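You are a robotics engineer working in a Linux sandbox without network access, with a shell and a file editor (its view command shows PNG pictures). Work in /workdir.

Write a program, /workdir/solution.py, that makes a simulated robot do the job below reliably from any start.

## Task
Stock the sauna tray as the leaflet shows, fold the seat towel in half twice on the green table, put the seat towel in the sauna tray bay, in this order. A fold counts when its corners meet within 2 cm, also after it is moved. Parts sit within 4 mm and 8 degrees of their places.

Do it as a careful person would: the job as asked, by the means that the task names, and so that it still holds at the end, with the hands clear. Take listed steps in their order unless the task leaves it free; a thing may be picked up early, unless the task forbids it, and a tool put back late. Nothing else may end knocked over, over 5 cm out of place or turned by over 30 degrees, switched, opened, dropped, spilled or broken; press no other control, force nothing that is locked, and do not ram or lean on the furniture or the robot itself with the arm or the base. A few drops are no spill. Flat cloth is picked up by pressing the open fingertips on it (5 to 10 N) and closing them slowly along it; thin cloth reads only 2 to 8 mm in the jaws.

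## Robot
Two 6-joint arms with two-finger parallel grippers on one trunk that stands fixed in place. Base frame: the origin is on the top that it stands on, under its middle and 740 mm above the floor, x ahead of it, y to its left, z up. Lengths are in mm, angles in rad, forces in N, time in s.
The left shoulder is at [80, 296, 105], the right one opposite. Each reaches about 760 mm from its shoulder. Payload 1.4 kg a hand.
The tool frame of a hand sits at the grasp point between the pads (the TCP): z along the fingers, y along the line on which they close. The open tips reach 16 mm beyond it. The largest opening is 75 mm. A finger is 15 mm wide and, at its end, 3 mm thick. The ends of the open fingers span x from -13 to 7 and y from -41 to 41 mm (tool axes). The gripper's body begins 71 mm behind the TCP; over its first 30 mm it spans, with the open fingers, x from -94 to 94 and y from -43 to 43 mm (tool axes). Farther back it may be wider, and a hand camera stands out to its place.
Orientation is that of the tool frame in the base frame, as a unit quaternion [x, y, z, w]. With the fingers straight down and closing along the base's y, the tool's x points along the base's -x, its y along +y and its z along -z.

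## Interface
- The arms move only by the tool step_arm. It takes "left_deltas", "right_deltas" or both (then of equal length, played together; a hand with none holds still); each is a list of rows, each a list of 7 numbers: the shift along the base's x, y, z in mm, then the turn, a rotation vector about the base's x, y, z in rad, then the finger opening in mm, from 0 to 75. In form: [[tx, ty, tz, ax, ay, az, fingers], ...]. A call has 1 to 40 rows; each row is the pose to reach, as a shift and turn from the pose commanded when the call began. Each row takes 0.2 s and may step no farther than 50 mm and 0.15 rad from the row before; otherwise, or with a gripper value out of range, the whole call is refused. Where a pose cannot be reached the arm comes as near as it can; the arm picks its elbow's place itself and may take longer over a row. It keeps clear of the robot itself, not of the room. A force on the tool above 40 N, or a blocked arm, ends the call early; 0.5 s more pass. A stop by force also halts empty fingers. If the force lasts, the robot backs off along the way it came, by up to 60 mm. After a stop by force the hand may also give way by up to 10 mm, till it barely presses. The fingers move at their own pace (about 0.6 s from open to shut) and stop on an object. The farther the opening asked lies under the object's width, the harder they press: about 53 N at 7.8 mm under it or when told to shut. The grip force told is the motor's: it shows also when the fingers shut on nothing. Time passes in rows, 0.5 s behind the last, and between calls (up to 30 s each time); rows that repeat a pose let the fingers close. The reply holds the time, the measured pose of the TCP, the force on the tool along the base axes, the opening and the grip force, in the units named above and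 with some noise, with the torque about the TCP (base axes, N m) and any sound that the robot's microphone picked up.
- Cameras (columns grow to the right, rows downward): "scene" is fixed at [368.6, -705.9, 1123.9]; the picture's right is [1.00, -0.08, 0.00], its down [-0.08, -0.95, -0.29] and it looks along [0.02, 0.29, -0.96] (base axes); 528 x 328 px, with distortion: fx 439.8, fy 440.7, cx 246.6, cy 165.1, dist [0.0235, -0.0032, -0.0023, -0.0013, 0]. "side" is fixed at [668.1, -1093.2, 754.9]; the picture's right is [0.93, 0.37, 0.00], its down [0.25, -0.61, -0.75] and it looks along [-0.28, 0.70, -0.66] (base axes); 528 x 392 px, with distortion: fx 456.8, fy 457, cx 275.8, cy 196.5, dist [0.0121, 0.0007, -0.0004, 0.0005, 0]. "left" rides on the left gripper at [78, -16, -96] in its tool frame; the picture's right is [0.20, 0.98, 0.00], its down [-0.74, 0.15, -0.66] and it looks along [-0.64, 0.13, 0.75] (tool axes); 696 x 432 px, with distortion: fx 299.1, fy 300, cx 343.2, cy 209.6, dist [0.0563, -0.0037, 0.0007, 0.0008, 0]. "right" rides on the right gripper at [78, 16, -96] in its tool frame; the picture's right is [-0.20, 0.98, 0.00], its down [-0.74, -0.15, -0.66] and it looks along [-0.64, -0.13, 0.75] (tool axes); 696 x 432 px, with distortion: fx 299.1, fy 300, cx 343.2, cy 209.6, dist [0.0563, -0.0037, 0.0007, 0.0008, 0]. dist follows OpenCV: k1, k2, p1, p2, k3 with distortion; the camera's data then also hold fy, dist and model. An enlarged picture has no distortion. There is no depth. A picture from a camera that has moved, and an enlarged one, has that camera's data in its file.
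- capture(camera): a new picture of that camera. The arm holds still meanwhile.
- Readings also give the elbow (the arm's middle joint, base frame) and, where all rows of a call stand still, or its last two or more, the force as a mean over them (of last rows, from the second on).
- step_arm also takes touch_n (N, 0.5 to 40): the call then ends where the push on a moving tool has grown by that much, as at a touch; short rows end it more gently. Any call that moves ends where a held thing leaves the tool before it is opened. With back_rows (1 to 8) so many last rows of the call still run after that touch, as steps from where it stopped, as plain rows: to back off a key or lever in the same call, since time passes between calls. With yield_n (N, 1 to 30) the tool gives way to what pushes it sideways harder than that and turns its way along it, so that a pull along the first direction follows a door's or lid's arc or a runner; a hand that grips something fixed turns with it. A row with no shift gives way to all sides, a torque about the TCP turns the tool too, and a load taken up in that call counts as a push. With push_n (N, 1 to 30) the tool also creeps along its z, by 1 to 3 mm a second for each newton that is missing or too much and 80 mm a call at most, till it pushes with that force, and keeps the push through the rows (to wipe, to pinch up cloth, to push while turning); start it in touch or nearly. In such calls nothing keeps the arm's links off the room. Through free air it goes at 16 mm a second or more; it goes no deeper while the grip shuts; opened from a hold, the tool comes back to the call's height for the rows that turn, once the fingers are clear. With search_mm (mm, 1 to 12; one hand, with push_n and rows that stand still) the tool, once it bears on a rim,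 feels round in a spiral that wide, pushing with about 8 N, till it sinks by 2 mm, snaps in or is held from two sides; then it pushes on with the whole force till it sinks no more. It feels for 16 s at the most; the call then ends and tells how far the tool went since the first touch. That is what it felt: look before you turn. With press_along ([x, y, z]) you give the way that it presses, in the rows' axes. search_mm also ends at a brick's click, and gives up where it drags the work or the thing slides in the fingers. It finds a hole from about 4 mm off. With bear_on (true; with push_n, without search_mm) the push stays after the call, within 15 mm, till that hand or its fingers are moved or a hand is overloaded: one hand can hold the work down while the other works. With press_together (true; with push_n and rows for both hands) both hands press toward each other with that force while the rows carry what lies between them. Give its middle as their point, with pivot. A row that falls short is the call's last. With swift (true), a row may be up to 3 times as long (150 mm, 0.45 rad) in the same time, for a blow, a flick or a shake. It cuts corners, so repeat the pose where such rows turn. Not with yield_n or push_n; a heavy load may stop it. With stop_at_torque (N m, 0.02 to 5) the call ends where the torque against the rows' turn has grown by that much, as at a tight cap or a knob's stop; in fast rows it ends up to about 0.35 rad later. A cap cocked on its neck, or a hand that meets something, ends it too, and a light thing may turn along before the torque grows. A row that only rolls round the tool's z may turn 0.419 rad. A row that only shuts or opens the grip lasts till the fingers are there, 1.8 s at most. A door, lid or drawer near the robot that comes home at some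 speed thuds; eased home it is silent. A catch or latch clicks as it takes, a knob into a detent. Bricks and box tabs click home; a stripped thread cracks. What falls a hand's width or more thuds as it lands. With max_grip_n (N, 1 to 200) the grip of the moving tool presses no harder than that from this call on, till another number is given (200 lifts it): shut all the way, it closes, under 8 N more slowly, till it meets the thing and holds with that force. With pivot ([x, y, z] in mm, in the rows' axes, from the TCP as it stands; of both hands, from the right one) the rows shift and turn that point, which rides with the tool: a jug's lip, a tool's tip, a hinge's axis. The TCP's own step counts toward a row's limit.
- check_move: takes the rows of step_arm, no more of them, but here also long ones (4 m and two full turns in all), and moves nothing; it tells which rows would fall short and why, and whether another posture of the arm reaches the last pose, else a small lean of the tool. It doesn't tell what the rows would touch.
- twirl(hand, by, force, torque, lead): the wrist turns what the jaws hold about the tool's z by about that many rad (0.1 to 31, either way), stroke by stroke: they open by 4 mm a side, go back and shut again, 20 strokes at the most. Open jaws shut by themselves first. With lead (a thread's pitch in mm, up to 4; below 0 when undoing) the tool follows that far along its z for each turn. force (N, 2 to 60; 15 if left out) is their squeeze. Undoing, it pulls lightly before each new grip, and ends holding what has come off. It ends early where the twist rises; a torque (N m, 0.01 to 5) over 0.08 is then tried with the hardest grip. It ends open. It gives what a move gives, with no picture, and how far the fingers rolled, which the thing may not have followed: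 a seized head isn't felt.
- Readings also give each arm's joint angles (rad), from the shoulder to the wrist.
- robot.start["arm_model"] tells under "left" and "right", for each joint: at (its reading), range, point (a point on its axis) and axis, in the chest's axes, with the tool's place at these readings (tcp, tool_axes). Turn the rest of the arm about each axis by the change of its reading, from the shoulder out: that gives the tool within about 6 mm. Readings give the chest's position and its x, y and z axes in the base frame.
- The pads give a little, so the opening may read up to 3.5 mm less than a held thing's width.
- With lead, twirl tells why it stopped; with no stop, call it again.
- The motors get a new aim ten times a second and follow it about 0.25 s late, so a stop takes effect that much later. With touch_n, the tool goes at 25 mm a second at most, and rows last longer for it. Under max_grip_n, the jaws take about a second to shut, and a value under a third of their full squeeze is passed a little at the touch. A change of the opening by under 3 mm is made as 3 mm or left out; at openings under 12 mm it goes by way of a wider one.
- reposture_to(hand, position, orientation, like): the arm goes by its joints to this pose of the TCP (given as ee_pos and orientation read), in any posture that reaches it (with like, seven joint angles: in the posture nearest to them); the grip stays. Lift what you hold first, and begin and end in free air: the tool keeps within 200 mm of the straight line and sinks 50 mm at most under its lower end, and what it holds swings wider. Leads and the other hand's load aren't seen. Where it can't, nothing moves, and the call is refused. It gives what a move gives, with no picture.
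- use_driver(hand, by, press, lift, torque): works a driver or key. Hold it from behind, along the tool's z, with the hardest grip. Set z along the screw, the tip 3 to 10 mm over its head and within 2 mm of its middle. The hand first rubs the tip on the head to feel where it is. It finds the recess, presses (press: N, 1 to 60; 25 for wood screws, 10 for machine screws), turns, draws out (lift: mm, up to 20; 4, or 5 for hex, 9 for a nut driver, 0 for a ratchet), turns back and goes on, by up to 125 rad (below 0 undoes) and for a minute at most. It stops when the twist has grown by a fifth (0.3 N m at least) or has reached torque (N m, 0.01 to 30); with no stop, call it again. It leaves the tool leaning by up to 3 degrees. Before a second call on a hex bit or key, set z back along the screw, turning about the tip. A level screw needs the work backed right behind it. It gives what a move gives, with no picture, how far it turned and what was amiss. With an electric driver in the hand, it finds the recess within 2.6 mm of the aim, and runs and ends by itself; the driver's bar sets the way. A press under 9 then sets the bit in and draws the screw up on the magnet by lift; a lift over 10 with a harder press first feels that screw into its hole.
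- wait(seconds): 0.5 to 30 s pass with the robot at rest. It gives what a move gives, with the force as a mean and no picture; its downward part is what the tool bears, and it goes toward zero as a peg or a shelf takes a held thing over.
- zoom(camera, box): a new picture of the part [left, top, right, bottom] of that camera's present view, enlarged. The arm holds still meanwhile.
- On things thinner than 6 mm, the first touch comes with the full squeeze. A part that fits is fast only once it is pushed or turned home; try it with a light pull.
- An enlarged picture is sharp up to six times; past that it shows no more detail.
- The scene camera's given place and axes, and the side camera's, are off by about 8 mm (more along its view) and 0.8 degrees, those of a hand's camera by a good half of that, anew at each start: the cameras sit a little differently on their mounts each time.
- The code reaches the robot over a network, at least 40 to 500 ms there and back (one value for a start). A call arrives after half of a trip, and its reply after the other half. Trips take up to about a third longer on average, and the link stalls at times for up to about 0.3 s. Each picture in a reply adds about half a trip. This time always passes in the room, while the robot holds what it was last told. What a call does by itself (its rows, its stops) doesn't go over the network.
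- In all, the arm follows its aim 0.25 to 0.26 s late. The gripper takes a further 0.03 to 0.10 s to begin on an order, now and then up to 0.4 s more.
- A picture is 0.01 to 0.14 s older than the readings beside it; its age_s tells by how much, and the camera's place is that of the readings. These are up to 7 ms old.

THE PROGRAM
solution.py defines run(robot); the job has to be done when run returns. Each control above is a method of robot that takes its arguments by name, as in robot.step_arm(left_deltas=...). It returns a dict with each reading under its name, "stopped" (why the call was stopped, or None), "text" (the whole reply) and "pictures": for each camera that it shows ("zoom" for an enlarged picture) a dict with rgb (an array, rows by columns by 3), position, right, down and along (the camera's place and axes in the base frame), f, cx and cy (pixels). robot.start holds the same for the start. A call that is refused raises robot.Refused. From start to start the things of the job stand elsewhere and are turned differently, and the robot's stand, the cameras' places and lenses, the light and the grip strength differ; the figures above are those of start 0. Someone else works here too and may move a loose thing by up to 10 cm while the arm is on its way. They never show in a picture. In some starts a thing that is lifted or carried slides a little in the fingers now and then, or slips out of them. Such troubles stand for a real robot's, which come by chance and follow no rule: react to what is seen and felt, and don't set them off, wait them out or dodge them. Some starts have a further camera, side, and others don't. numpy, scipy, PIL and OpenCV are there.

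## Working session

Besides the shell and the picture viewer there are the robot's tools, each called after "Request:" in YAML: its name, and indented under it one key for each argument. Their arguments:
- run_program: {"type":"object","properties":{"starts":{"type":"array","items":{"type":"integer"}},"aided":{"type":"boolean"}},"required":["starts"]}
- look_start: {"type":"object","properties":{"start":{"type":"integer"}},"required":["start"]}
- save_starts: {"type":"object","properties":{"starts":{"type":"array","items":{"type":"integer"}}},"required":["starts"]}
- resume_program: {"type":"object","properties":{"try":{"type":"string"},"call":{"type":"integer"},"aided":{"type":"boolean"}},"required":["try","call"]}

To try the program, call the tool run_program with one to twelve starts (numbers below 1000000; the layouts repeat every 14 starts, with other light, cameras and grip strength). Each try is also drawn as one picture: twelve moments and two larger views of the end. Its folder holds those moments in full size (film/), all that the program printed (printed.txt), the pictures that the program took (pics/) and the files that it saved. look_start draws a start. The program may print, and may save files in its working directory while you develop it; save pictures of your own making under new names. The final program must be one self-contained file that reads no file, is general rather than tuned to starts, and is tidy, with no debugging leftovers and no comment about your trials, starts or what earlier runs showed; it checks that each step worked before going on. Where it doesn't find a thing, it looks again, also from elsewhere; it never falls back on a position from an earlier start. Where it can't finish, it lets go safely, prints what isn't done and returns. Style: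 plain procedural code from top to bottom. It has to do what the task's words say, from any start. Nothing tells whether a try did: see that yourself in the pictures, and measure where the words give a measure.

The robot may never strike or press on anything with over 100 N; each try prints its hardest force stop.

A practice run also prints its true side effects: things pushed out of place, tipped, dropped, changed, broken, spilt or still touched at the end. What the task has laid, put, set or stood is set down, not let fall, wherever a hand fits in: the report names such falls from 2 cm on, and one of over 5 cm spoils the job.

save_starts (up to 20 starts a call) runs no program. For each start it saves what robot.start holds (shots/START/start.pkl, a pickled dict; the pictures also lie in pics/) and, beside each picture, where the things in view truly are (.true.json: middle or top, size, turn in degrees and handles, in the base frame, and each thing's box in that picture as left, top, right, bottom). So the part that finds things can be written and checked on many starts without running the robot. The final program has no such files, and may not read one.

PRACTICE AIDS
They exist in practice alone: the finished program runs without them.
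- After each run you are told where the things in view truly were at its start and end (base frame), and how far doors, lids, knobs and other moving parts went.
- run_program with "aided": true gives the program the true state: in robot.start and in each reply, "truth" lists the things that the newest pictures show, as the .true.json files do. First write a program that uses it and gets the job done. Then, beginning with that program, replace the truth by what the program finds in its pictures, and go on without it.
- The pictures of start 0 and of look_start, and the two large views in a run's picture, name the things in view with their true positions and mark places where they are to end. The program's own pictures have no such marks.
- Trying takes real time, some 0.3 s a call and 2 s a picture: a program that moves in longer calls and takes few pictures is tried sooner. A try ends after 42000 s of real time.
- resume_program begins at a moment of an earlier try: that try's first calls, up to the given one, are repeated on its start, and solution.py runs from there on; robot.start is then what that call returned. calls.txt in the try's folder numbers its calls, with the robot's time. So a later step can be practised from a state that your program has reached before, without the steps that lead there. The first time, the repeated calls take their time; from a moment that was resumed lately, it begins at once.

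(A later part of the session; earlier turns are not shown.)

```bash
cd /workdir && cat dev/src/80_stocking.py
```

```text
# ---------------------------------------------------------------- stocking the tray

GRIP_FORCE = 55
POCKET_DEPTH = TRAY_SIZE[2] - TRAY_FLOOR


def share_in_sight(view, thing, pose):
    return in_sight(view, project(view, apply(pose, thing.skin[:, :3]))).mean()


def sight(job, view, name):
    """A loose part's pose in a view, or None if it is not where it was. In deep shade its outline has to do."""
    part, pose = PARTS[name], job.poses[name]
    view = hide_parts(job, view, pose)
    doubt = resting_doubt(part, pose, 4, 0.1) + doubt_about(pose, view.pose, 1, 0.003)
    outlined, _, share = fit_edges(view, part, pose, pose, doubt, 7)
    by_outline = SimpleNamespace(pose=outlined, share=share, colour=colour_scores(view, part, outlined[None])[0])
    found = max(by_outline, locate(view, part, pose, doubt), key=merit)
    return found.pose if found.share > 0.62 or (merit(found) > 0.7 and found.colour > 0.15) else None


def park(job, hand):
    if abs(joints_now(job, hand) - PARKED[hand]).max() > 0.05:
        travel(job, hand, PARKED[hand])


def face(job, hand, point, near, far):
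    """Take a hand's camera to a nearby view of the point, as much from above as can be."""
    outward = (point - arm_foot(hand)) * [1, 1, 0]
    point = point + unit(outward) * max(95 - norm(outward), 0)
    postures = viewpoints(job, hand, point, near, far, point + 40 * grid([-1, 1], [-1, 1], [-1, 1]) if norm(outward) < 220 else None)
    slant = true_links(job, hand, postures)[3][:, 2, 2]
    effort = abs(postures - joints_now(job, hand)).sum(1) + abs(postures[:, 4:] - [np.pi / 2, 0]).sum(1) + 3 * slant
    effort += job.rng.uniform(0, 0.6, len(effort))
    travel(job, hand, postures[effort.argmin()])


def forget(job, name):
    job.hints.append(middle_of(PARTS[name], job.poses.pop(name)))


def check_parts(job, camera):
    """Forget the places of loose parts that should be in the camera's view and are not."""
    view = look(job, camera)
    for name, pose in list(job.poses.items()):
        close = norm(pose[:3, 3] - view.pose[:3, 3]) < 1.8 * view.pose[2, 3]
        if name not in job.stocked and close and share_in_sight(hide_parts(job, view, pose), PARTS[name], pose) > 0.7:
            found = sight(job, view if camera in SIDE else look(job, camera, around(PARTS[name], pose, 30)), name)
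            if found is None:
                forget(job, name)
            elif camera in SIDE:
                job.poses[name] = found


def check_tray(job):
    """Look whether the tray, with what stands in it, has been moved."""
    park(job, "right")
    tray = find_tray(job)
    if norm(around(TRAY, tray, 0) - around(TRAY, job.tray, 0), axis=1).max() > 12:
        job.tray, change = level(tray), level(tray) @ inv(job.tray)
        job.poses.update({name: change @ job.poses[name] for name in job.stocked})


def search(job, name):
    """Check tray and parts with the scene camera, and look for what is missing, also from the hand."""
    check_tray(job)
    check_parts(job, "scene")
    if len(job.poses) < len(PARTS):
        find_parts(job, "scene")
    tour = ((0, 280), (-0.4, 500), (-0.7, 300), (0.7, 300), (0.2, 480), (1.6, 300), (-0.9, 450), (0.9, 480))
    points = 2 * job.hints[-4:] + [arm_foot("right") * [1, 1, 0] + reach * turn(2, bearing)[:3, 0] for bearing, reach in tour]
    job.hints = []
    for point in points:
        if len(job.poses) < len(PARTS):
            face(job, "right", point, 260, 360)
            find_parts(job, "right")
    if name not in job.poses:
        check_pocket(job, name)
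    if name not in job.poses:
        raise Trouble(f"the {name} is not to be seen")


def look_over(job, name):
    """Check the loose parts from above the named one, and look anew for those that are not in their places."""
    if len(job.poses) < len(PARTS):
        search(job, name)
    for _ in range(3):
        face(job, "right", middle_of(PARTS[name], job.poses[name]), 230, 300)
        known = len(job.poses)
        check_parts(job, "right")
        if len(job.poses) < known:
            find_parts(job, "right")
        if len(job.poses) >= known and name in job.poses:
            return
        search(job, name)


def load_pose(job):
    return tool_now(job, "right") @ job.load.held


def tool_for(job, pose):
    """The tool's pose that gives the held part this pose."""
    return pose @ inv(job.load.held)


def slid(job):
    """How much lower the held part is thought to hang than when it was taken."""
    return max((tool_now(job, "right") @ (job.load.taken - job.load.held))[2, 3], 0)


def agreement(view, part, pose, doubt, reach):
    """How well the view's edges and colours bear out that the part is close to this pose."""
    pose, _, share = fit_edges(view, part, pose, pose, doubt, reach)
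    return share + colour_scores(view, part, pose[None])[0] + edge_scores(view, outline(view, part, pose), pose[None], 1)[0]


def see_load(job):
    """Note how far the held part has slid down in the fingers, if it clearly has."""
    part, tool, pose = PARTS[job.load.name], tool_now(job, "right"), load_pose(job)
    view = hide_parts(job, look(job, "right"), pose)
    view.scale = view.lens[0, 0] / 130
    downward = [-tool[2, :3], job.load.down] if -tool[2, :3] @ job.load.down < 0.95 else [-tool[2, :3]]
    slides, scores = [length * down * [1, 0, 1] for down in downward for length in range(0, 57, 4)], []
    for slide in slides:
        pose = tool @ shift(*slide) @ job.load.held
        score = agreement(view, part, pose, doubt_about(pose, tool, 1, 0.005), 3)
        scores.append(score - 0.2 * (norm(slide) > 5) - 0.08 * (norm(slide) > 0))
    job.load.held, job.load.down = shift(*slides[np.argmax(scores)]) @ job.load.held, downward[0]


def lower(job, hand, *goals, step=3.5):
    """Go gently through these poses till the hand meets something. Tells whether it did."""
    return play(job, paced({hand: straight(job, hand, *goals)}, step), touch_n=7) is not None


def lift(job, height, step=12):
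    follow(job, {"right": straight(job, "right", raised(tool_now(job, "right"), height))}, step)


def take(job, plan):
    """Grasp a part and lift it. A posture in which that fails is barred for the next plans."""
    name, part, opening = plan.name, PARTS[plan.name], min(plan.width + PICK_PLAY, 75)
    job.poses[name] = plan.pick @ inv(plan.grasp)
    job.barred.append(joints_for(job, "right", plan.pick))
    travel(job, "right", joints_for(job, "right", backed_off(plan.pick, 55)), opening)
    pose = sight(job, look(job, "right"), name)
    if pose is None or norm(around(part, pose, 0) - around(part, job.poses[name], 0), axis=1).max() > 14:
        forget(job, name)
        raise Trouble(f"the {name} is no longer where it was")
    follow(job, {"right": straight(job, "right", backed_off(pose @ plan.grasp, 40))}, 15)
    follow(job, {"right": straight(job, "right", pose @ plan.grasp)}, 10)
    settle(job, "right", pose @ plan.grasp, 1.5, 2)
    if norm((tool_now(job, "right") - pose @ plan.grasp)[:3, 3]) > 7:
        let_go(job, opening)
        raise Trouble(f"the hand did not get down to the {name}")
    set_fingers(job, "right", [0] * 3, max_grip_n=GRIP_FORCE)
    tool = tool_now(job, "right")
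    held = shift(0, -middle_of(part, inv(tool) @ pose)[1], 0) @ inv(tool) @ pose
    job.load = SimpleNamespace(name=name, width=plan.width, held=held, taken=held, down=-tool[2, :3])
    if not holding(job):
        let_go(job, opening)
        raise Trouble(f"the fingers missed the {name}")
    del job.poses[name], job.barred[-1]
    lift(job, 38)
    see_load(job)


def let_go(job, opening):
    """Open the fingers and draw them back till they are clear, or as far as there is room."""
    job.load = None
    set_fingers(job, "right", [min(opening, 75)] * 2)
    lengths = np.arange(0, 121, 5)
    path = joints_for(job, "right", backed_off(tool_now(job, "right"), lengths))
    room = clearance(job, "right", path, gap(job, "right"), solids_but(job))
    usable = np.cumprod((joint_room(path) > -0.02) & ((lengths <= 55) | (room > 2)))
    gain = np.minimum(room, 18) + np.minimum(lengths, 55) - 0.03 * lengths
    follow(job, {"right": path[:max(2, np.where(usable, gain, -np.inf).argmax() + 1)]}, 12)


def carry(job, goal):
    """Bring the held part over a pose, high enough to allow for its sliding down on the way, and look at it there."""
    part = PARTS[job.load.name]
    points = apply(job.load.held, np.vstack([part.skin[::7, :3], part.pieces[0][::19]]))
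    height, lean = grid([58, 46, 34, 22, 14], [0, 0.15, 0.3]).T
    tool = tool_for(job, goal)
    outward = shift(*tool[:3, 3]) @ turn(2, heading(tool[:3, 3] - arm_foot("right")))
    postures = joints_for(job, "right", shift(0, 0, height) @ outward @ turn(1, -lean) @ inv(outward) @ tool)
    room = clearance(job, "right", postures, job.load.width, solids_but(job), np.c_[points, np.full(len(points), 2)])
    best = (np.minimum(room, 16) + 0.2 * height - 10 * lean).argmax()
    points = np.vstack([points, points - tool[2, :3] * np.clip(room[best] - 12, 0, 25)])
    travel(job, "right", postures[best], load=np.c_[points, np.full(len(points), 2)])
    see_load(job)


def set_down(job, rest):
    """Put the held part on the table."""
    carry(job, rest)
    lower(job, "right", *tool_for(job, shift(0, 0, [20, -15 - slid(job)]) @ rest), step=4)
    job.poses[job.load.name] = flattened(job, job.load.name, load_pose(job))
    let_go(job, job.load.width + PICK_PLAY)


def see_tray(job):
    """The tray's pose as the hand's camera sees it past the held part."""
    view = hide_parts(job, look(job, "right"))
    for piece in PARTS[job.load.name].pieces:
        hide(view, apply(load_pose(job), piece))
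    doubt = doubt_about(job.tray, view.pose, 1.5, 0.005) + resting_doubt(TRAY, job.tray, 1.5, 0.008)
    tray, _, share = fit_edges(view, TRAY, job.tray, job.tray, doubt, 7)
    if share < 0.3 and in_sight(view, project(view, apply(tray, TRAY.edges[:, :3]))).sum() > 80:
        raise Trouble("the tray is no longer where it was")
    return tray


def tipped(part, side, stages):
    """Poses of a part over its seat as it leans towards a corner.

    A stage gives the share of the lean, how far the corner is inside the walls, and how far under the rim.
    """
    lean = np.cross([0, 0, 1], side * (0.2 if part.round else np.minimum(4.5 / part.size, 0.17)))
    corner = side * part.size / 2
    poses = [to_pose([*corner - inset * side + [0, 0, POCKET_DEPTH - sunk], *share * lean]) for share, inset, sunk in stages]
    return poses @ shift(*-corner)


def roomiest_sides(job, seated):
    """The corners towards which the held part can lean over its pocket, those with the most room first."""
    part = PARTS[job.load.name]
    sides = rings([(1, 0)], 8) if part.round else grid([-1, 1], [-1, 1], [0])
    tools = tool_for(job, seated @ [tipped(part, side, [(1, 4, -6), (1, -4, 4)]) for side in sides])
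    top = apply(job.load.held, part.pieces[0][part.pieces[0][:, 2] > 40])
    room = clearance(job, "right", joints_for(job, "right", tools), job.load.width, solids_but(job), np.c_[top, 0 * top[:, 0]]).min(1)
    return sides[np.argsort(-room)][:(room > min(room.max() - 1, 6)).sum()]


def tip_in(job, seat, side):
    """Dip the held part into its pocket by a corner, draw it against the walls, right it and lower it.

    Gives how deep it went in, or 0 if it strayed from the pocket.
    """
    part, seated, doubtful = PARTS[job.load.name], job.tray @ seat, slid(job)
    high, low, dipped = tipped(part, side, [(1, 4.5, -11), (1, 4.5, -5), (1, 4.5, 13 + doubtful)])
    if not lower(job, "right", tool_for(job, seated @ high), step=5):
        seated = see_tray(job) @ seat
        lower(job, "right", *tool_for(job, seated @ [low, dipped]), step=3)
    beyond = POCKET_DEPTH - apply(inv(seated) @ load_pose(job), side[None] * part.size / 2)[0, 2] - 3.5
    felt = beyond if beyond < 4 else min(beyond, doubtful)
    job.load.held = inv(tool_now(job, "right")) @ shift(0, 0, felt) @ load_pose(job)
    stages = [(1, 1, 3), (1, -3, 3), (1, -6, 3.5), *np.linspace((0.8, -6, 4), (0, -6, 6), 6), (0, -4, 7), (0, -2, 7), (0, -1, 7)]
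    poses = tool_for(job, shift(0, 0, felt - beyond) @ seated @ tipped(part, side, stages))
    play(job, {"right": reachable(job, "right", poses)}, touch_n=22)
    for drop, step in ((7, 2), (32, 3.5), (14, 3.5)):
        lower(job, "right", shift(0, 0, -drop) @ tool_now(job, "right"), step=step)
        *aside, height = (inv(seated) @ load_pose(job))[:3, 3]
        if norm(aside) > 9 or not 4 < height < POCKET_DEPTH - 5:
            break
    return (POCKET_DEPTH - height) * (norm(aside) < 9)


def seat_merits(job, view, name):
    """How well the view shows the part standing in its pocket, and standing on the rim."""
    part, pose, merits = PARTS[name], pocket_pose(job, name), []
    view = hide_parts(job, view, pose)
    view.floor, view.scale = TRAY_SIZE[2] + 2, view.lens[0, 0] / norm((pose - view.pose)[:3, 3])
    for height in (0, POCKET_DEPTH):
        stance = shift(0, 0, height) @ pose
        merits.append(agreement(view, part, stance, doubt_about(stance, stance, (2.5, 2.5, 1.5), 0.02), 6))
    return merits


def check_pocket(job, name):
    """Look at a part's pocket, from up to three places, and note whether the part stands in it."""
    pose, merits = pocket_pose(job, name), []
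    job.poses[name] = pose
    for reach in (200, 260, 320):
        face(job, "right", middle_of(PARTS[name], pose), reach, reach + 60)
        merits.append(seat_merits(job, look(job, "right", around(PARTS[name], pose, 45)), name))
        seated, perched = np.mean(merits, 0)
        if seated > max(1.0, perched + 0.15) or seated < 0.4:
            break
    job.stocked = [other for other in job.stocked if other != name]
    if seated > max(0.8, perched):
        job.stocked.append(name)
    else:
        del job.poses[name]


def insert(job, rest):
    """Stand the held part in its pocket."""
    name, seat = job.load.name, inv(job.tray) @ rest
    carry(job, shift(0, 0, POCKET_DEPTH) @ rest)
    for attempt in range(4):
        sides = roomiest_sides(job, job.tray @ seat)
        if tip_in(job, seat, sides[attempt % len(sides)]) > POCKET_DEPTH - 8:
            job.poses[name] = pocket_pose(job, name)
            let_go(job, job.load.width + RELEASE_PLAY)
            return check_pocket(job, name)
        lift(job, max(TRAY_SIZE[2] - load_pose(job)[2, 3], 0) + 14, 8)
    raise Trouble(f"the {name} does not go into its pocket")


def note_slip(job):
    """A bottle that slips may stay caught by its cap; anything else has fallen where the hand is."""
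    part = PARTS[job.load.name]
    if part.round and 15 < gap(job, "right") < job.load.width:
        job.load.held = job.load.held @ shift(0, 0, inv(job.load.held)[2, 3] - part.size[2] - 3)
        job.load.width, job.load.taken = gap(job, "right") + 1, job.load.held @ shift(0, 0, 8)
    else:
        job.hints.append(middle_of(part, load_pose(job)) * [1, 1, 0])
        job.load = None
        set_fingers(job, "right", [gap(job, "right") + 8])


def recover(job, name):
    """After trouble, get the hand clear, put down what it holds, and look at everything again."""
    over_pocket = job.load and norm((load_pose(job) - pocket_pose(job, job.load.name))[:2, 3]) < 60
    if job.load and not holding(job):
        note_slip(job)
    for height in (40, 20):
        higher = joints_for(job, "right", raised(tool_now(job, "right"), height))
        if tool_now(job, "right")[2, 3] < 140 and joint_room(higher) > 0:
            play(job, paced({"right": np.array([joints_now(job, "right"), higher])}, 10))
    if job.load:
        plan = plan_move(job, job.load.name, [part_solid(job.load.name, pocket_pose(job, job.load.name))], job.load.held)
        if not np.isfinite(plan.score):
            raise Trouble(f"there is no place to put down the {job.load.name}")
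        set_down(job, plan.rest)
    elif over_pocket:
        check_pocket(job, name)
    search(job, name)


def stock(job, name):
    """Get a part into its pocket, by way of other moves if need be."""
    troubles, troubled = [], False
    for _ in range(18):
        try:
            if troubled:
                recover(job, name)
            if name not in job.stocked:
                look_over(job, name)
            if name not in job.stocked:
                plan, troubled = plan_step(job, name), False
                take(job, plan)
                (insert if plan.pocket else set_down)(job, plan.rest)
        except Trouble as trouble:
            troubles.append(str(trouble))
            if troubles.count(str(trouble)) > 3:
                raise
            print(f"Trying again: {trouble}.")
            troubled = True
        if name in job.stocked:
            return
    raise Trouble(f"the {name} could not be stocked")
```

```bash
cd /workdir && cat dev/src/90_cloth.py
```

```text
# ---------------------------------------------------------------- seeing the towel

TOWEL_SIDES, TOWEL_THICKNESS = np.array([335.0, 390.0]), 5.0


def towel_outline(job, views, layers=1):
    """The outline that all the views allow the towel, anticlockwise: rows 2 mm apart of x, y, z and if it is a true edge."""
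    origin, size, maps = np.array([-150, -750]), (950, 1150), []
    for view in views:
        mask, blind = towel_mask(job, view)
        masks = 255 * np.dstack([mask | blind, blind, cv2.dilate(blind, np.ones((9, 9)), borderValue=1)])
        for height in (0.3, layers + 0.3):
            plane = view.lens @ (inv(view.pose) @ shift(*origin, height * TOWEL_THICKNESS))[:3, [0, 1, 3]]
            maps.append(cv2.warpPerspective(masks, plane, size, flags=cv2.WARP_INVERSE_MAP | cv2.INTER_LINEAR, borderValue=(255,) * 3) > 127)
    possible, blind, doubtful = np.moveaxis(np.all(maps, 0), 2, 0)
    outlines = cv2.findContours(np.uint8(patches(possible & ~blind, 3) > 0), cv2.RETR_EXTERNAL, cv2.CHAIN_APPROX_NONE)[0]
    cells = max(outlines, key=cv2.contourArea, default=np.zeros((0, 1, 2)))[::-1, 0]
    if len(cells) < 80:
        raise Trouble("the towel is not to be seen")
    rows = np.c_[cv2.blur(np.float32(cells), (1, 3)) + origin, np.full(len(cells), layers * TOWEL_THICKNESS), ~doubtful[cells[:, 1], cells[:, 0]]]
    along = np.r_[0, np.cumsum(norm(np.diff(rows[:, :2], axis=0), axis=1))]
    return np.stack([np.interp(np.arange(0, along[-1], 2), along, column) for column in rows.T], 1)


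def corner_at(edge, index):
    """The corner near a point of the outline: its place, its two edges' directions, and how far each runs straight."""
    lines, runs = [], []
    for way in (-1, 1):
        rows = edge[(index + way * np.arange(6, 110)) % len(edge)]
        dx, dy, x, y = cv2.fitLine(np.float32(rows[:20, :2]), cv2.DIST_HUBER, 0, 0.01, 0.01)[:, 0]
        start, direction = np.array([x, y, rows[0, 2]]), np.array([dx, dy, 0]) * np.sign((rows[19] - rows[0])[:2] @ [dx, dy])
        off = norm(np.cross(rows[:, :3] - start, direction), axis=1)
        lines.append((start, direction))
        runs.append(12 + 2 * np.cumprod((off < 3 + 0.2 * np.arange(len(rows))) & (rows[:, 3] > 0.5)).sum())
    (a, along_a), (b, along_b) = lines
    point = a + along_a * np.linalg.lstsq(np.c_[along_a, -along_b], b - a, rcond=None)[0][0]
    inward = unit(np.cross([0, 0, 1], edge[(index + 14) % len(edge), :3] - edge[index - 14, :3]))
    square = abs(along_a @ along_b) < 0.35 and norm(point - edge[index, :3]) < 12 and min(runs) > 35
    return SimpleNamespace(point=point if square else edge[index, :3], index=index, square=square, runs=np.array(runs),
                           layers=round(point[2] / TOWEL_THICKNESS), edges=np.array([along_a, along_b]),
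                           inward=unit(along_a + along_b) if square else inward,
                           merit=square - 2 * abs(along_a @ along_b) + min(*runs, 80) / 80)


def farthest(edge, direction):
    """The corner that sticks out most in a direction."""
    return corner_at(edge, np.where(edge[:, 3] > 0.5, edge[:, :3] @ direction, -np.inf).argmax())


def tips_of(edge):
    """The corners of the outline, the most like a corner of the towel's own first."""
    back, ahead = unit(edge[:, :3] - np.roll(edge, 12, 0)[:, :3]), unit(np.roll(edge, -12, 0)[:, :3] - edge[:, :3])
    bend = np.arctan2(np.cross(back, ahead)[:, 2], (back * ahead).sum(1)) * (edge[:, 3] > 0.5)
    peaks = np.flatnonzero((bend > 0.7) & (bend == np.max([np.roll(bend, k) for k in range(-15, 16)], 0)))
    return sorted((corner_at(edge, index) for index in peaks), key=lambda tip: -tip.merit)


# ---------------------------------------------------------------- handling cloth

TIP_LENGTH = 16.0
PRESS = {"push_n": 7, "press_along": [0, 0, -1]}
YAW_PLAY = np.array([0, 0.15, -0.15, 0.3, -0.3])
# The least opening that the shut fingers read with so many sheets of the towel between them.
LEAST_GAP = {1: 1.0, 2: 3.0, 4: 8.3}


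def within_reach(job, hand, poses, leans=np.arange(0, 1.8, 0.02)):
    """Joint readings for the poses, each tipped outward as far as it takes to reach it."""
    places = poses[..., None, :3, 3]
    outward = shift(*np.moveaxis(places, -1, 0)) @ turn(2, heading(places - arm_foot(hand)))
    q = joints_for(job, hand, outward @ turn(1, -leans) @ inv(outward) @ poses[..., None, :, :])
    first = np.minimum(joint_room(q, 4), 0.08).argmax(-1)
    return np.take_along_axis(q, first[..., None, None], -2)[..., 0, :]


def both_hands(stops):
    """Stops that are given for the left hand, with their mirror image for the right."""
    return {hand: np.array(stops, float) * [1, -side, 1, -side, 1] for hand, side in SIDE.items()}


def overlook(job, hand, points):
    """Take a hand's camera to where it sees as many of the points as it can, from as steeply above as it can."""
    near = np.clip(0.7 * norm(np.ptp(points, axis=0)), 220, 380)
    postures = viewpoints(job, hand, points.mean(0), near, near + 240, points)
    score = outlook(true_links(job, hand, postures)[3] @ mount(job, hand), points) - 0.03 * abs(postures - joints_now(job, hand)).sum(1)
    travel(job, hand, postures[(score + job.rng.uniform(0, 0.05, len(score))).argmax()], 14)


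def roomiest(job, xs, ys, yaws, stops):
    """Of these frames on the table, one near the middle in which the hands have room at their stops: x, y, z, heading, tilt."""
    places, room = grid(xs, ys, yaws), 15
    frames = shift(places[:, 0], places[:, 1], 0) @ turn(2, places[:, 2])
    for hand in SIDE:
        for *point, yaw, tilt in stops[hand]:
            q = joints_for(job, hand, frames @ tool_at(point, yaw, tilt))
            room = np.minimum(room, own_clearance(job, hand, q, 30, solids_but(job))[0])
    return frames[(room - abs(places - places.mean(0)) @ [0.1, 0.1, 30]).argmax()]


def press_down(job, hand, pose, opening):
    """Bring the open fingers down to about this pose, till they press on what lies there."""
    follow(job, {hand: straight(job, hand, shift(0, 0, 32) @ pose, shift(0, 0, 14) @ pose)}, 10, {hand: opening})
    settle(job, hand, shift(0, 0, 14) @ pose, 1.5, 2)
    for rows in (8, 4, 4, 4):
        height = tool_now(job, hand)[2, 3]
        set_fingers(job, hand, [opening] * rows, **PRESS)
        if height - tool_now(job, hand)[2, 3] < 1.5:
            break


def feel_table(job, hand, places):
    """Touch the table at one of the places that the hand's camera shows to be bare, and correct the arm's height by that."""
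    overlook(job, hand, places)
    view = look(job, hand)
    note_room(job, view)
    bare = sample(cv2.blur(np.float32(likeness(view, "table") > 0.6) * (1 - view.hidden), (41, 41)), project(view, places)[:, None])[:, 0]
    poses = tool_at(places + [0, 0, TIP_LENGTH], heading(places - arm_foot(hand)), 0)
    above = joints_for(job, hand, shift(0, 0, 45) @ poses)
    best = (300 * bare + np.minimum(clearance(job, hand, above, 14, solids_but(job)), 40) - 0.1 * norm(places - places.mean(0), axis=1)).argmax()
    travel(job, hand, above[best])
    press_down(job, hand, poses[best], 14)
    job.arms[hand].errors[8] -= np.clip(tool_now(job, hand)[2, 3] - TIP_LENGTH, -9, 9)
    follow(job, {hand: straight(job, hand, shift(0, 0, 70) @ poses[best])})


def prepare_desk(job):
    """Look round the table in front of the robot, learn the left arm's errors, and choose where to work.

    The towel is spread on the desk, and folded on the bench; the x of both frames points away from the robot.
    """
    overlook(job, "right", places_round((300, 120), 150, 150))
    note_room(job, look(job, "right"))
    calibrate_left(job, np.array([330, -150, 0]))
    job.wall_foot = job.wall_foot[::4]
    feel_table(job, "left", places_round((200, 70), 120, 20))
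    job.towel = None
    place_frames(job)


def place_frames(job):
    job.desk = roomiest(job, np.arange(130, 171, 10), np.arange(-160, -79, 10), [0.1, 0.2, 0.3],
                        {"left": [(70, 150, 16, -2.5, 0), (310, 170, 40, -1.05, 0.3)],
                         "right": [(70, -150, 16, -1.4, 0), (310, -170, 40, 1.05, 0.3)]})
    job.bench = roomiest(job, np.arange(107, 148, 10), np.arange(-115, -44, 10), np.arange(-0.54, -0.33, 0.05),
                         {"left": [(10, 10, 27, -0.93, 0), (24, 180, 16, -2.45, 0), (315, 185, 37, -0.69, 0.55)],
                          "right": [(313, 22, 27, 0.17, 0), (24, 15, 16, 2.98, 0), (311, 10, 37, 0.16, 0.38)]})


def holds_cloth(job, hand, sheets=1):
    return LEAST_GAP[sheets] < gap(job, hand) < 35 and job.arms[hand].opening == 0


def glide(job, goals, step=22):
    """Move along straight lines through each hand's poses, if there is room."""
    paths, bodies = {}, {hand: np.vstack(body_now(job, hand))[None] for hand in SIDE}
    for hand, poses in goals.items():
        corners = [tool_now(job, hand), *poses]
        paths[hand] = within_reach(job, hand, np.vstack([blend(a, b, 8) for a, b in zip(corners, corners[1:])]))
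        room, bodies[hand] = own_clearance(job, hand, paths[hand], gap(job, hand), solids_but(job))
        room = np.minimum(room, (bodies[hand][..., 2] - bodies[hand][..., 3]).min(-1))
        if room.min() < min(room[0], 0) - 3:
            raise Trouble(f"no room for the {hand} arm to move the towel")
    between = apart(bodies["left"], bodies["right"])
    if between.min() < -ARM_GAP:
        raise Trouble("the arms would meet")
    follow(job, paths, step)


def draw(job, goals, step=22):
    """Glide with the cloth in the fingers."""
    glide(job, goals, step)
    if not all(holds_cloth(job, hand, job.arms[hand].sheets) for hand in goals):
        raise Trouble("the towel slipped out of the fingers")


def sweep(job, ways, step=22):
    """Take the cloth through each hand's stops: x, y, z, heading and tilt in the desk's frame."""
    draw(job, {hand: job.desk @ tool_at(stops[:, :3], *stops[:, 3:].T) for hand, stops in ways.items()}, step)


def plan_pinches(job, hand, tip, yaws, depth, further=0):
    """Ways to pinch the cloth so deep inside a tip of its outline, the best first; the first headings are liked best.

    The inner fingertip pins the cloth. The outer one runs along the table and scoops the edge up against it,
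    for which the hand leans more as the fingers close. The pin may lie further along the closing line.
    """
    pressed = 2.7 * tip.layers
    openings = np.r_[np.linspace(min(depth + further + 20, 75), 13 + tip.layers, 7 + 2 * tip.layers), 2.5 * tip.layers][:, None]
    sway = np.minimum(pressed / openings, 0.16 * tip.layers)
    rank, tilt = grid(np.arange(len(yaws)), np.arange(0, 0.81, 0.1)).T
    pins = tool_at((tip.point + depth * tip.inward) * [1, 1, 0], np.take(yaws, rank.astype(int)), tilt)
    side = np.sign(pins[:, :3, 1] @ tip.inward)
    poses = shift(0, 0, pressed + 7 * np.sin(tilt)) @ pins @ shift(0, side * further, 0) @ turn(0, -side * sway)
    poses = poses @ shift(0, -side * openings / 2, -TIP_LENGTH)
    q = joints_for(job, hand, shift(0, 0, [[8], [45], [8]]) @ poses[[0, 0, -1]])
    room = np.min([clearance(job, hand, postures, opening, solids_but(job))
                   for postures, opening in zip(q, [openings[0, 0], 75, openings[-1, 0]])], 0)
    score = np.where(room > 0, np.minimum(room, 6) - 8 * tilt - 0.7 * rank, -np.inf)
    if not np.isfinite(score.max()):
        raise Trouble(f"the {hand} hand has no room to pinch the towel")
    order = best_few(score, len(score))
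    return [SimpleNamespace(hand=hand, tip=tip, yaw=yaws[int(rank[i])], poses=poses[:, i], openings=openings[:, 0], score=score[i])
            for i in order[np.sort(np.unique(rank[order], return_index=True)[1])]]


def across(direction):
    """Headings at which the fingers close about along a direction, the truest first."""
    return heading(direction) + grid([0, -0.35, 0.35, -0.7, 0.7], [-np.pi / 2, np.pi / 2]).sum(1)


def pinch(job, plan):
    """Press the open fingertips on the cloth and close them along it.

    The plan gains the grip: the pose in which the shut fingers stand on the cloth as it lay.
    """
    hand, start = plan.hand, plan.poses[0]
    press_down(job, hand, start, plan.openings[0])
    plan.grip = shift(*(tool_now(job, hand) - start)[:2, 3], 0) @ plan.poses[-1]
    play(job, {hand: reachable(job, hand, plan.poses[:-1] @ inv(start) @ tool_now(job, hand))}, {hand: plan.openings[:-1]}, **PRESS)
    play(job, {hand: reachable(job, hand, plan.poses[[-1] * 3] @ inv(plan.poses[-2]) @ tool_now(job, hand))}, {hand: 0}, max_grip_n=200)
    if job.reading[hand + "_grasp_force"] < 32:
        for force in (40, 200):
            set_fingers(job, hand, [0], max_grip_n=force)


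def let_down(job, inwards):
    """Open the fingers outward, clear of the lower layers, so that the corners fall flat; then lift the hands off."""
    openings, poses = np.linspace(14, 44, 4), {}
    for hand, inward in inwards.items():
        tool = tool_now(job, hand)
        way = -np.sign(inward @ tool[:3, 1]) * tool[:3, 1]
        poses[hand] = shift(*np.outer(way * [1, 1, -1] + [0, 0, 0.15], (openings - 4) / 2)) @ tool
    play(job, {hand: within_reach(job, hand, path) for hand, path in poses.items()}, dict.fromkeys(inwards, openings))
    glide(job, {hand: [shift(0, 0, 20) @ path[-1] @ shift(0, 0, -50)] for hand, path in poses.items()}, 14)


def release(job, hand):
    """Lower any cloth in the fingers to the table, open them and lift them off."""
    tool = tool_now(job, hand)
    if holds_cloth(job, hand) and tool[2, 3] > 45:
        with suppress(Trouble):
            glide(job, {hand: [tool_at([*tool[:2, 3], 32 + ground(job, tool[:3, 3])], heading(tool[:3, 1]) - np.pi / 2, 0)]}, 14)
    if job.arms[hand].opening < 20:
        set_fingers(job, hand, [20, 30, 40])
    if tool_now(job, hand)[2, 3] < 80:
        follow(job, {hand: within_reach(job, hand, shift(0, 0, np.arange(0, 76, 15)) @ tool_now(job, hand))}, 15)


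def towel_outlines(job, layers=1):
    """Outlines of the towel by the scene camera, then with one hand's camera added after the other, then by these alone."""
    for hand in SIDE:
        park(job, hand)
    views = [view_towel(job)]
    for hand in ("right", "left"):
        edge = towel_outline(job, views, layers)
        yield edge
        overlook(job, hand, edge[::20, :3] + 20 * unit(edge[::20, :3] - edge[:, :3].mean(0)))
        views.append(look(job, hand))
        note_room(job, views[-1])
        park(job, hand)
    yield towel_outline(job, views, layers)
    yield towel_outline(job, views[1:], layers)


def nearby_tip(job, hand, tip, layers):
    """A tip of the towel as the camera of a hand that stands close to it sees it."""
    edge = towel_outline(job, [look(job, hand)], layers)
    away = norm(edge[:, :3] - tip.point, axis=1)
    closer = corner_at(edge, np.where((edge[:, 3] > 0.5) & (away < 55), edge[:, :3] @ tip.inward + 0.25 * away, np.inf).argmin())
    if away[closer.index] > 45:
        raise Trouble("the towel is no longer where it was")
    return closer if closer.square or not tip.square or edge[away < 25, 3].all() else tip


def closer_look(job, hand, tip, yaw):
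    """Take a hand, from above, to where it could pinch a tip of the towel. Gives the tip as its camera sees it from there."""
    if not holds_cloth(job, OTHER[hand]):
        park(job, OTHER[hand])
    way = within_reach(job, hand, shift(0, 0, [45, 60, 75, 90, 105]) @ plan_pinches(job, hand, tip, yaw + YAW_PLAY, 33)[0].poses[0])
    way = way[:1 + np.cumprod(clearance(job, hand, way[1:], 75, solids_but(job)) > 2).sum()]
    travel(job, hand, way[-1], 75)
    follow(job, {hand: np.vstack([joints_now(job, hand), way[::-1]])})
    return nearby_tip(job, hand, tip, tip.layers)


def take_tip(job, hand, tip, yaw, sheets=1):
    """Pinch the towel by a tip of its outline, till so many sheets are felt in the fingers. Gives the plan that worked."""
    for depth in np.array([26, 33, 40]) + 5 * tip.layers:
        tip = closer_look(job, hand, tip, yaw)
        plan = plan_pinches(job, hand, tip, yaw + YAW_PLAY, depth, 21 * (sheets > 1))[0]
        pinch(job, plan)
        if holds_cloth(job, hand, sheets):
            job.arms[hand].sheets = sheets
            return plan
        release(job, hand)
    raise Trouble("the fingers missed the towel")
```

```bash
cd /workdir && cat dev/src/92_spreading.py dev/src/95_folding.py
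```

```text
# ---------------------------------------------------------------- spreading the towel

# Where over the desk the towel hangs, the left hand's heading there, and the rolls that a hand may take on the way.
HANG_X, HANG_Z, HANG_YAW = 75, 410, -1.05
ROLLS = np.linspace(-1.9, 1.9, 13)


def desk_place(job, hand):
    return (inv(job.desk) @ tool_now(job, hand))[:3, 3]


def half_span(job):
    return norm(desk_place(job, "left") - desk_place(job, "right")) / 2


def edge_frame(tips):
    """The frame on the table midway between the left and right hand's tips; x is square to the edge, ahead of the hands."""
    left, right = tips["left"].point, tips["right"].point
    return shift(*(left + right)[:2] / 2, 0) @ turn(2, heading(left - right) - np.pi / 2)


def corners_of(edge, frame, end):
    """For each hand, the outline's corner on its side, at the frame's near end (-1) or far end (1)."""
    return {hand: farthest(edge, frame[:3, :3] @ [end, -SIDE[hand], 0]) for hand in SIDE}


def span(tips):
    return norm(tips["left"].point - tips["right"].point)


def unlike_hem(edge, tips, first, second):
    """How unlike a short edge of the towel the outline is, from one of its tips on to another."""
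    steps = [(tip.index - first.index) % len(edge) for tip in (second, *tips)]
    return min(abs(2 * steps[0] - TOWEL_SIDES[0]) / 25, 2) + 0.8 * min(sum(0 < step < steps[0] for step in steps), 2)


def hoist_costs(job, places):
    """The ways to lift the towel from each hand's place to where it hangs, in steps at which the hands may roll.

    Gives each hand's poses by step and roll, and what the best way on costs by step and both hands' rolls.
    """
    flat = {hand: complex(*apply(inv(job.desk), place[None])[0, :2]) for hand, place in places.items()}
    middle, share = np.mean(list(flat.values())) + 1e-6, np.clip(np.arange(-2, 13) / 12, 0, 1)
    poses, own, bodies = {}, dict.fromkeys(SIDE, np.zeros((1, 1))), {hand: np.vstack(body_now(job, hand))[None, None] for hand in SIDE}
    for hand, place in places.items():
        offset = flat[hand] - middle
        way = middle + share * (HANG_X - middle) + offset * (-SIDE[hand] * 1j * min(abs(offset), 125) / offset) ** share
        points = apply(job.desk, np.c_[way.real, way.imag, np.linspace(place[2] + 35, HANG_Z, len(share))])[:, None]
        yaws = heading(points - arm_foot(hand)) + ROLLS
        poses[hand] = tool_at(points, yaws, 0)
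        room, bodies[hand] = own_clearance(job, hand, within_reach(job, hand, poses[hand]), 5, solids_but(job))
        astray = yaws - heading(job.desk[:3, 0]) + SIDE[hand] * HANG_YAW
        own[hand] = np.maximum(12 - room, 0) ** 2 + astray ** 2 * (0.1 + 100 * (share[:, None] == 1))
    bodies = [np.broadcast_to(body, (len(share), *body.shape[1:])) for body in bodies.values()]
    between = np.array([apart(left[:, None], right) for left, right in zip(*bodies)])
    costs = own["left"][:, :, None] + own["right"][:, None] + np.maximum(ARM_GAP + 16 - between, 0) ** 2
    for step in reversed(range(len(share) - 1)):
        costs[step] += cv2.erode(costs[step + 1], None)
    return poses, costs


def nearest_roll(poses, tool):
    return (poses[0, :, :3, 1] @ tool[:3, 1]).argmax()


def hoist(job, hands):
    """Lift the towel till it hangs from the hands, which roll on the way so as to keep apart."""
    poses, costs = hoist_costs(job, {hand: tool_now(job, hand)[:3, 3] for hand in hands})
    rolls = [[nearest_roll(poses[hand], tool_now(job, hand)) if hand in hands else 0 for hand in SIDE]]
    cells = np.argwhere(costs[0] >= 0)
    for cost in costs[1:]:
        rolls.append(cells[np.where(abs(cells - rolls[-1]).max(1) < 2, cost.ravel(), np.inf).argmin()])
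    draw(job, {hand: poses[hand][np.arange(len(costs)), roll] for hand, roll in zip(SIDE, np.transpose(rolls)) if hand in hands}, 30)


def pinches_in_reach(job, hand, edge, tips):
    """For each tip at or close to which the hand has room to pinch: the tip, what it is worth, and the ways to pinch it."""
    for tip in tips:
        for aside in (0, 14, -14, 24, -24):
            with suppress(Trouble):
                spot = corner_at(edge, (tip.index + aside) % len(edge))
                plans = plan_pinches(job, hand, spot, across(spot.inward), 31)
                if plans[0].score > 0:
                    yield tip, 0.3 * tip.merit - 0.02 * abs(aside) + job.rng.uniform(0, 0.3), plans
                    break


def best_together(job, lefts, rights):
    """The score of the best two of these pinches from which the hands can lift the towel, and the two."""
    poses, costs = hoist_costs(job, {plan.hand: plan.poses[-1, :3, 3] for plan in (lefts[0], rights[0])})
    rolls, bodies = [], []
    for hand, plans in zip(SIDE, (lefts, rights)):
        rolls.append([nearest_roll(poses[hand], plan.poses[-1]) for plan in plans])
        tools = shift(0, 0, [0, 60 * (hand == "right")]) @ [plan.poses[[-1, 0]] for plan in plans]
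        bodies.append(own_clearance(job, hand, joints_for(job, hand, tools), 40, [])[1].reshape(len(plans), -1, 4))
    cost = costs[0][np.ix_(*rolls)] + 3 * np.maximum(ARM_GAP + 16 - apart(bodies[0][:, None], bodies[1]), 0) ** 2
    scores = 0.07 * np.add.outer([plan.score for plan in lefts], [plan.score for plan in rights]) - cost / 200
    i, j = np.unravel_index(scores.argmax(), scores.shape)
    return scores[i, j], [lefts[i], rights[j]]


def choose_pinches(job, edge):
    """A pinch for each hand, most likely at the two ends of a short edge; or for one hand if no two can be made."""
    found, pairs = tips_of(edge), []
    options = {hand: list(pinches_in_reach(job, hand, edge, found[:8])) for hand in SIDE}
    choices = [(merit + 0.07 * plans[0].score - 5, plans[:1]) for hand in SIDE for _, merit, plans in options[hand]]
    for (left, left_merit, lefts), (right, right_merit, rights) in product(*options.values()):
        tips = {"left": lefts[0].tip, "right": rights[0].tip}
        askew = np.arccos(edge_frame(tips)[:3, 0] @ job.desk[:3, 0])
        unlike = min(unlike_hem(edge, found, left, right), unlike_hem(edge, found, right, left))
        if span(tips) > 170 and askew < 2:
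            pairs.append((left_merit + right_merit - 0.2 * askew - unlike, lefts, rights))
    for merit, lefts, rights in sorted(pairs, key=lambda pair: -pair[0])[:8]:
        score, plans = best_together(job, lefts, rights)
        choices.append((merit + score, plans))
    if not choices:
        raise Trouble("the towel lies out of reach")
    return max(choices, key=lambda choice: choice[0])[1]


def stretch(job):
    """Part the hands till the cloth that hangs from them holds them back. Gives half their distance."""
    lags = []
    while half_span(job) < 250 and (len(lags) < 2 or lags[-1] < 7):
        wanted = half_span(job) + 14
        sweep(job, both_hands([(HANG_X, wanted, HANG_Z, HANG_YAW, 0)]), 8)
        lags.append(wanted - half_span(job))
    sweep(job, both_hands([(HANG_X, half_span(job) - sum(lags[-2:]) - 6, HANG_Z, HANG_YAW, 0)]))
    return half_span(job)


def lay_out(job, hands):
    """Let the towel hang from the hands, and draw it away from the robot so that its lower part trails on the table.

    The length for which there is no room goes into a pleat, and the held edge comes to lie flat beyond that.
    If it is longer than a short edge, it is laid aside, so that the towel's right edge can be taken next.
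    """
    hoist(job, hands)
    half = min(stretch(job), 175) if len(hands) == 2 else 0
    stops = [(HANG_X, 385, 0), (190, 335, 0), (275, 285, 0), (285, 200, 0.1), (220, 90, 0.2), (235, 50, 0.3), (290, 34, 0.3)]
    ways = both_hands([(x, half, z, HANG_YAW, tilt) for x, z, tilt in stops])
    if 2 * half > TOWEL_SIDES[0]:
        ways["left"][3:, :2] = [(240, 200), (170, 220), (140, 225), (130, 230)]
        ways["right"][3:, :2] = [(275, -90), (255, 20), (250, 45), (250, 60)]
    sweep(job, {hand: ways[hand] for hand in hands})
    let_down(job, {hand: job.desk[:3, :3] @ [-1, SIDE[hand], 0] for hand in hands})


def free_hands(job, lifted=45):
    """Lay out what the hands have lifted of the towel so high, with one hand if both can't; let go, and park the arms."""
    hands = sorted((hand for hand in SIDE if tool_now(job, hand)[2, 3] > lifted), key=lambda hand: gap(job, hand))
    for count in (2, 1, 0, 0):
        hands = [hand for hand in hands if holds_cloth(job, hand)][:count]
        for step, hand in product((release, park), SIDE):
            job.arms[hand].sheets = 1
            if hand not in hands:
                with suppress(Trouble):
                    step(job, hand)
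        if hands:
            with suppress(Trouble):
                lay_out(job, hands)


def spread(job):
    """Lay the towel out till a short edge lies straight, with both its corners flat, towards the robot. Gives the corners."""
    for attempt in range(7):
        for edge in islice(towel_outlines(job), 2):
            corners = corners_of(edge, job.desk, -1)
            hem = inv(job.desk) @ edge_frame(corners)
            if (attempt and all(corner.square and corner.runs.min() > 50 for corner in corners.values())
                    and abs(span(corners) - TOWEL_SIDES[0]) < 18 and hem[0, 0] > 0.9 and hem[0, 3] < 160):
                return corners
        try:
            plans = choose_pinches(job, edge)
            for plan in plans:
                take_tip(job, plan.hand, plan.tip, plan.yaw)
            lay_out(job, [plan.hand for plan in plans])
        except Trouble as trouble:
            print(f"Trying again: {trouble}.")
            free_hands(job, 0)
    raise Trouble("the towel would not lie flat")


# ---------------------------------------------------------------- folding the towel

MIRROR_X, MIRROR_Y = np.diag([-1.0, 1, 1, 1]), np.diag([1.0, -1, 1, 1])
PACKET = TOWEL_SIDES / 2
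# Round the second fold, the inner layer gains twice this on the outer one; the first fold shares that out to both its ends.
GAIN = 6.0


def take_edge(job, corners, yaws):
    """Pinch a corner with each hand in turn, at headings that are given in the edge's frame, and better the corners by the closer looks.

    Gives the edge's frame and the grips in it.
    """
    sheets = {"left": 1, "right": corners["right"].layers}
    plans = {hand: take_tip(job, hand, corners[hand], heading(edge_frame(corners)[:3, 0]) + yaw, sheets[hand]) for hand, yaw in yaws.items()}
    corners.update({hand: plan.tip for hand, plan in plans.items()})
    frame = edge_frame(corners)
    return frame, widened({hand: inv(frame) @ plan.grip for hand, plan in plans.items()}, 4)


def widened(grips, more):
    return {hand: shift(0, -SIDE[hand] * more / 2, 0) @ grip for hand, grip in grips.items()}


def move_edge(job, grips, frames, step=22):
    draw(job, {hand: frames @ grip for hand, grip in grips.items()}, step)


def sight_corners(job, frame, end, corners, layers):
    """Better the corners at an end of the frame by what each hand's own camera sees."""
    for hand in SIDE:
        corner = corners_of(towel_outline(job, [look(job, hand)], layers), frame, end)[hand]
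        if corner.square:
            corners[hand] = corner


def close_fold(job, grips, frame, end, rest):
    """Bring the edge in the fingers to a height over the frame, which lies at the towel's near end (-1) or far end (1)."""
    move_edge(job, grips, frame @ shift([-30 * end, 0], 0, [rest + 30, rest + 13]), 10)
    move_edge(job, grips, frame @ shift([0], 0, [rest]), 5)


def turning(hand, grip, share, tilt):
    """The grip turned a share of the way to facing the other hand, and tipped by tilt or more, both about the fingertips."""
    tips, tilt = grip @ shift(0, 0, TIP_LENGTH), np.maximum(tilt + np.arcsin(grip[2, 0]), 0)
    yaw = share * (SIDE[hand] * np.pi / 2 - heading(-grip[:3, 0]))
    return shift(*tips[:3, 3]) @ turn(2, yaw) @ shift(*-tips[:3, 3]) @ tips @ turn(1, -tilt) @ shift(0, 0, -TIP_LENGTH)


def first_fold(job, corners):
    """Hang the towel by its short edge, lay its lower half across the bench, and bring the edge back over it."""
    picked, grips = take_edge(job, corners, {"left": -2.5, "right": -1.4})
    grips["left"] = turning("left", grips["left"], 0, 0.2)
    start, lower = job.bench @ shift(PACKET[0], 0, 0) @ turn(2, np.pi / 2), {}
    move_edge(job, grips, picked @ shift([20, 40, 30], 0, [90, 220, 400]))
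    move_edge(job, grips, blend(picked @ shift(30, 0, 400), start @ shift(-110, -40, 400), 3)[1:], 16)
    move_edge(job, grips, start @ shift([-80, 40, 210], [-35, 0, 0], [360, 335, 190]), 16)
    sight_corners(job, start, -1, lower, 1)
    move_edge(job, grips, start @ shift([60], 0, [80]), 16)
    sight_corners(job, start, -1, lower, 1)
    if len(lower) < 2 or abs(span(lower) - TOWEL_SIDES[0]) > 22:
        raise Trouble("the towel's lower corners do not lie flat")
    grips = widened(grips, np.clip(span(lower) - span(corners), -16, 6))
    close_fold(job, grips, edge_frame(lower) @ shift(4.5, -GAIN, 0) @ turn(2, -0.02), -1, 3 * TOWEL_THICKNESS)
    let_down(job, {hand: start[:3, :3] @ [1, SIDE[hand], 0] for hand in SIDE})


def smooth_fold(job, inward, corner, station):
    """Let the upper layers slide out of the right hand's loosened fingers, which draws them taut against the left hand.

    That hand pulls them back by as much as the camera, from its station, sees them jut out over the lower corner; then it lets go.
    """
    goal = shift(*-75 * inward) @ tool_now(job, "right")
    set_fingers(job, "right", [gap(job, "right") + 2.2] * 2)
    for _ in range(3):
        if not play(job, paced({"right": within_reach(job, "right", blend(tool_now(job, "right"), goal, 8))}, 5)):
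            break
    set_fingers(job, "right", 30)
    glide(job, {"right": [shift(0, 0, 40) @ goal, station]})
    set_fingers(job, "right", 75)
    jut = (corner.point - nearby_tip(job, "right", corner, 4).point) @ inward
    draw(job, {"left": [shift(*np.clip(jut - 2, 0, 35) * inward) @ tool_now(job, "left")]}, 4)
    let_down(job, {"left": -inward})


def second_fold(job, near, far):
    """Turn the near half of the strip over onto the far half; the hands turn with the corners, to their own mirror image."""
    yaws = {"right": 2.98, "left": -2.45}
    corner = closer_look(job, "right", far["right"], heading(edge_frame(far)[:3, 0]) + np.pi - yaws["right"])
    station = tool_now(job, "right")
    picked, grips = take_edge(job, near, yaws)
    end = shift(*corner.point[:2], 0) @ turn(2, heading(corner.point - near["right"].point)) @ shift(6, span(near) / 2 + 7, 0)
    rising = {hand: shift([40, 95, 143], 0, [34, 89, 110]) @ turning(hand, grip, np.array([0.1, 0.6, 1]), np.array([0.25, 0.55, 0.6]))
              for hand, grip in grips.items()}
    draw(job, {hand: [*picked @ poses, end @ MIRROR_X @ poses[1] @ MIRROR_Y] for hand, poses in rising.items()}, 16)
    grips = {hand: MIRROR_X @ turning(hand, grip, 0, 0.38) @ MIRROR_Y for hand, grip in grips.items()}
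    grips["right"] = grips["right"] @ shift(0, 0, TIP_LENGTH) @ turn(0, -0.55) @ shift(0, 0, -TIP_LENGTH)
    move_edge(job, grips, end @ shift([-60], 0, [75]), 16)
    close_fold(job, grips, end, 1, 4.5 * TOWEL_THICKNESS)
    smooth_fold(job, end[:3, 1], corner, station)


def inspect_fold(job):
    """The near and far corners of the folded towel, if they make a rectangle of the right size."""
    for edge in towel_outlines(job, 2 * job.folds):
        near, far = corners_of(edge, job.bench, -1), corners_of(edge, job.bench, 1)
        sides = np.array([[norm(far[hand].point - near[hand].point) for hand in SIDE], [span(near), span(far)]])
        if abs(sides.T - TOWEL_SIDES / [job.folds, 2]).max() < 24:
            return near, far
    job.folds = 0
    raise Trouble("the fold is not even")


def fold_towel(job):
    """Make the folds that the towel still lacks. Gives the corner at which its own corners meet."""
    if job.folds == 0:
        first_fold(job, spread(job))
        job.folds = 1
    if job.folds == 1:
        second_fold(job, *inspect_fold(job))
        job.folds = 2
    return inspect_fold(job)[1]["right"]


def check_bay(job):
    """See that the towel covers as much of the bay as it should when folded, and leaves the walls free."""
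    view = look(job, "scene", around(TRAY, job.tray, 40))
    cloth = np.float32(view.colour[..., 1] - view.colour[..., 0] > -0.42)
    floor = grid(*np.outer(BAY_SIZE, np.linspace(-0.49, 0.49, 40)), [20]) + [*BAY_MIDDLE, 0]
    rim = edge_rectangle(*BAY_MIDDLE, TRAY_SIZE[2], *np.add(BAY_SIZE, 4), 5)[:, :3]
    covered = sample(cloth, project(view, apply(job.tray, floor))).mean()
    overhung = sample(cv2.erode(cloth, np.ones((7, 7))), project(view, apply(job.tray, rim[rim[:, 1] > -50]))).mean()
    if abs(covered - PACKET.prod() / np.prod(BAY_SIZE)) > 0.13 or overhung > 0.15:
        raise Trouble("the towel does not lie squarely in the bay")


def stow(job, corner):
    """Scoop up the corner where the folded towel's layers end, and draw it over the bay's wall to its opposite corner."""
    check_tray(job)
    plan = take_tip(job, "right", corner, heading(corner.inward) - 0.75 * np.pi, 4)
    picked = shift(*plan.tip.point[:2], 0) @ turn(2, heading(plan.tip.inward) - 0.75 * np.pi)
    place = job.tray @ shift(*BAY_MIDDLE + PACKET * [0.5, -0.5] - [14, 2], TRAY_FLOOR)
    grip = inv(picked) @ plan.grip
    move_edge(job, {"right": grip}, picked @ shift([0], -10, 30), 8)
    grip = tool_at((grip @ shift(0, 0, TIP_LENGTH))[:3, 3] * [1, 1, 0], heading(-grip[:3, 0]), 0.3) @ shift(0, 0, -TIP_LENGTH)
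    move_edge(job, {"right": grip}, np.array([picked @ shift(40, -40, 110), *place @ shift([-150, -50], [160, 48], [130, 70])]), 14)
    move_edge(job, {"right": grip}, place @ shift([0], 0, 4 * TOWEL_THICKNESS), 8)
    let_down(job, {"right": place[:3, 1]})
    park(job, "right")
    check_bay(job)
```

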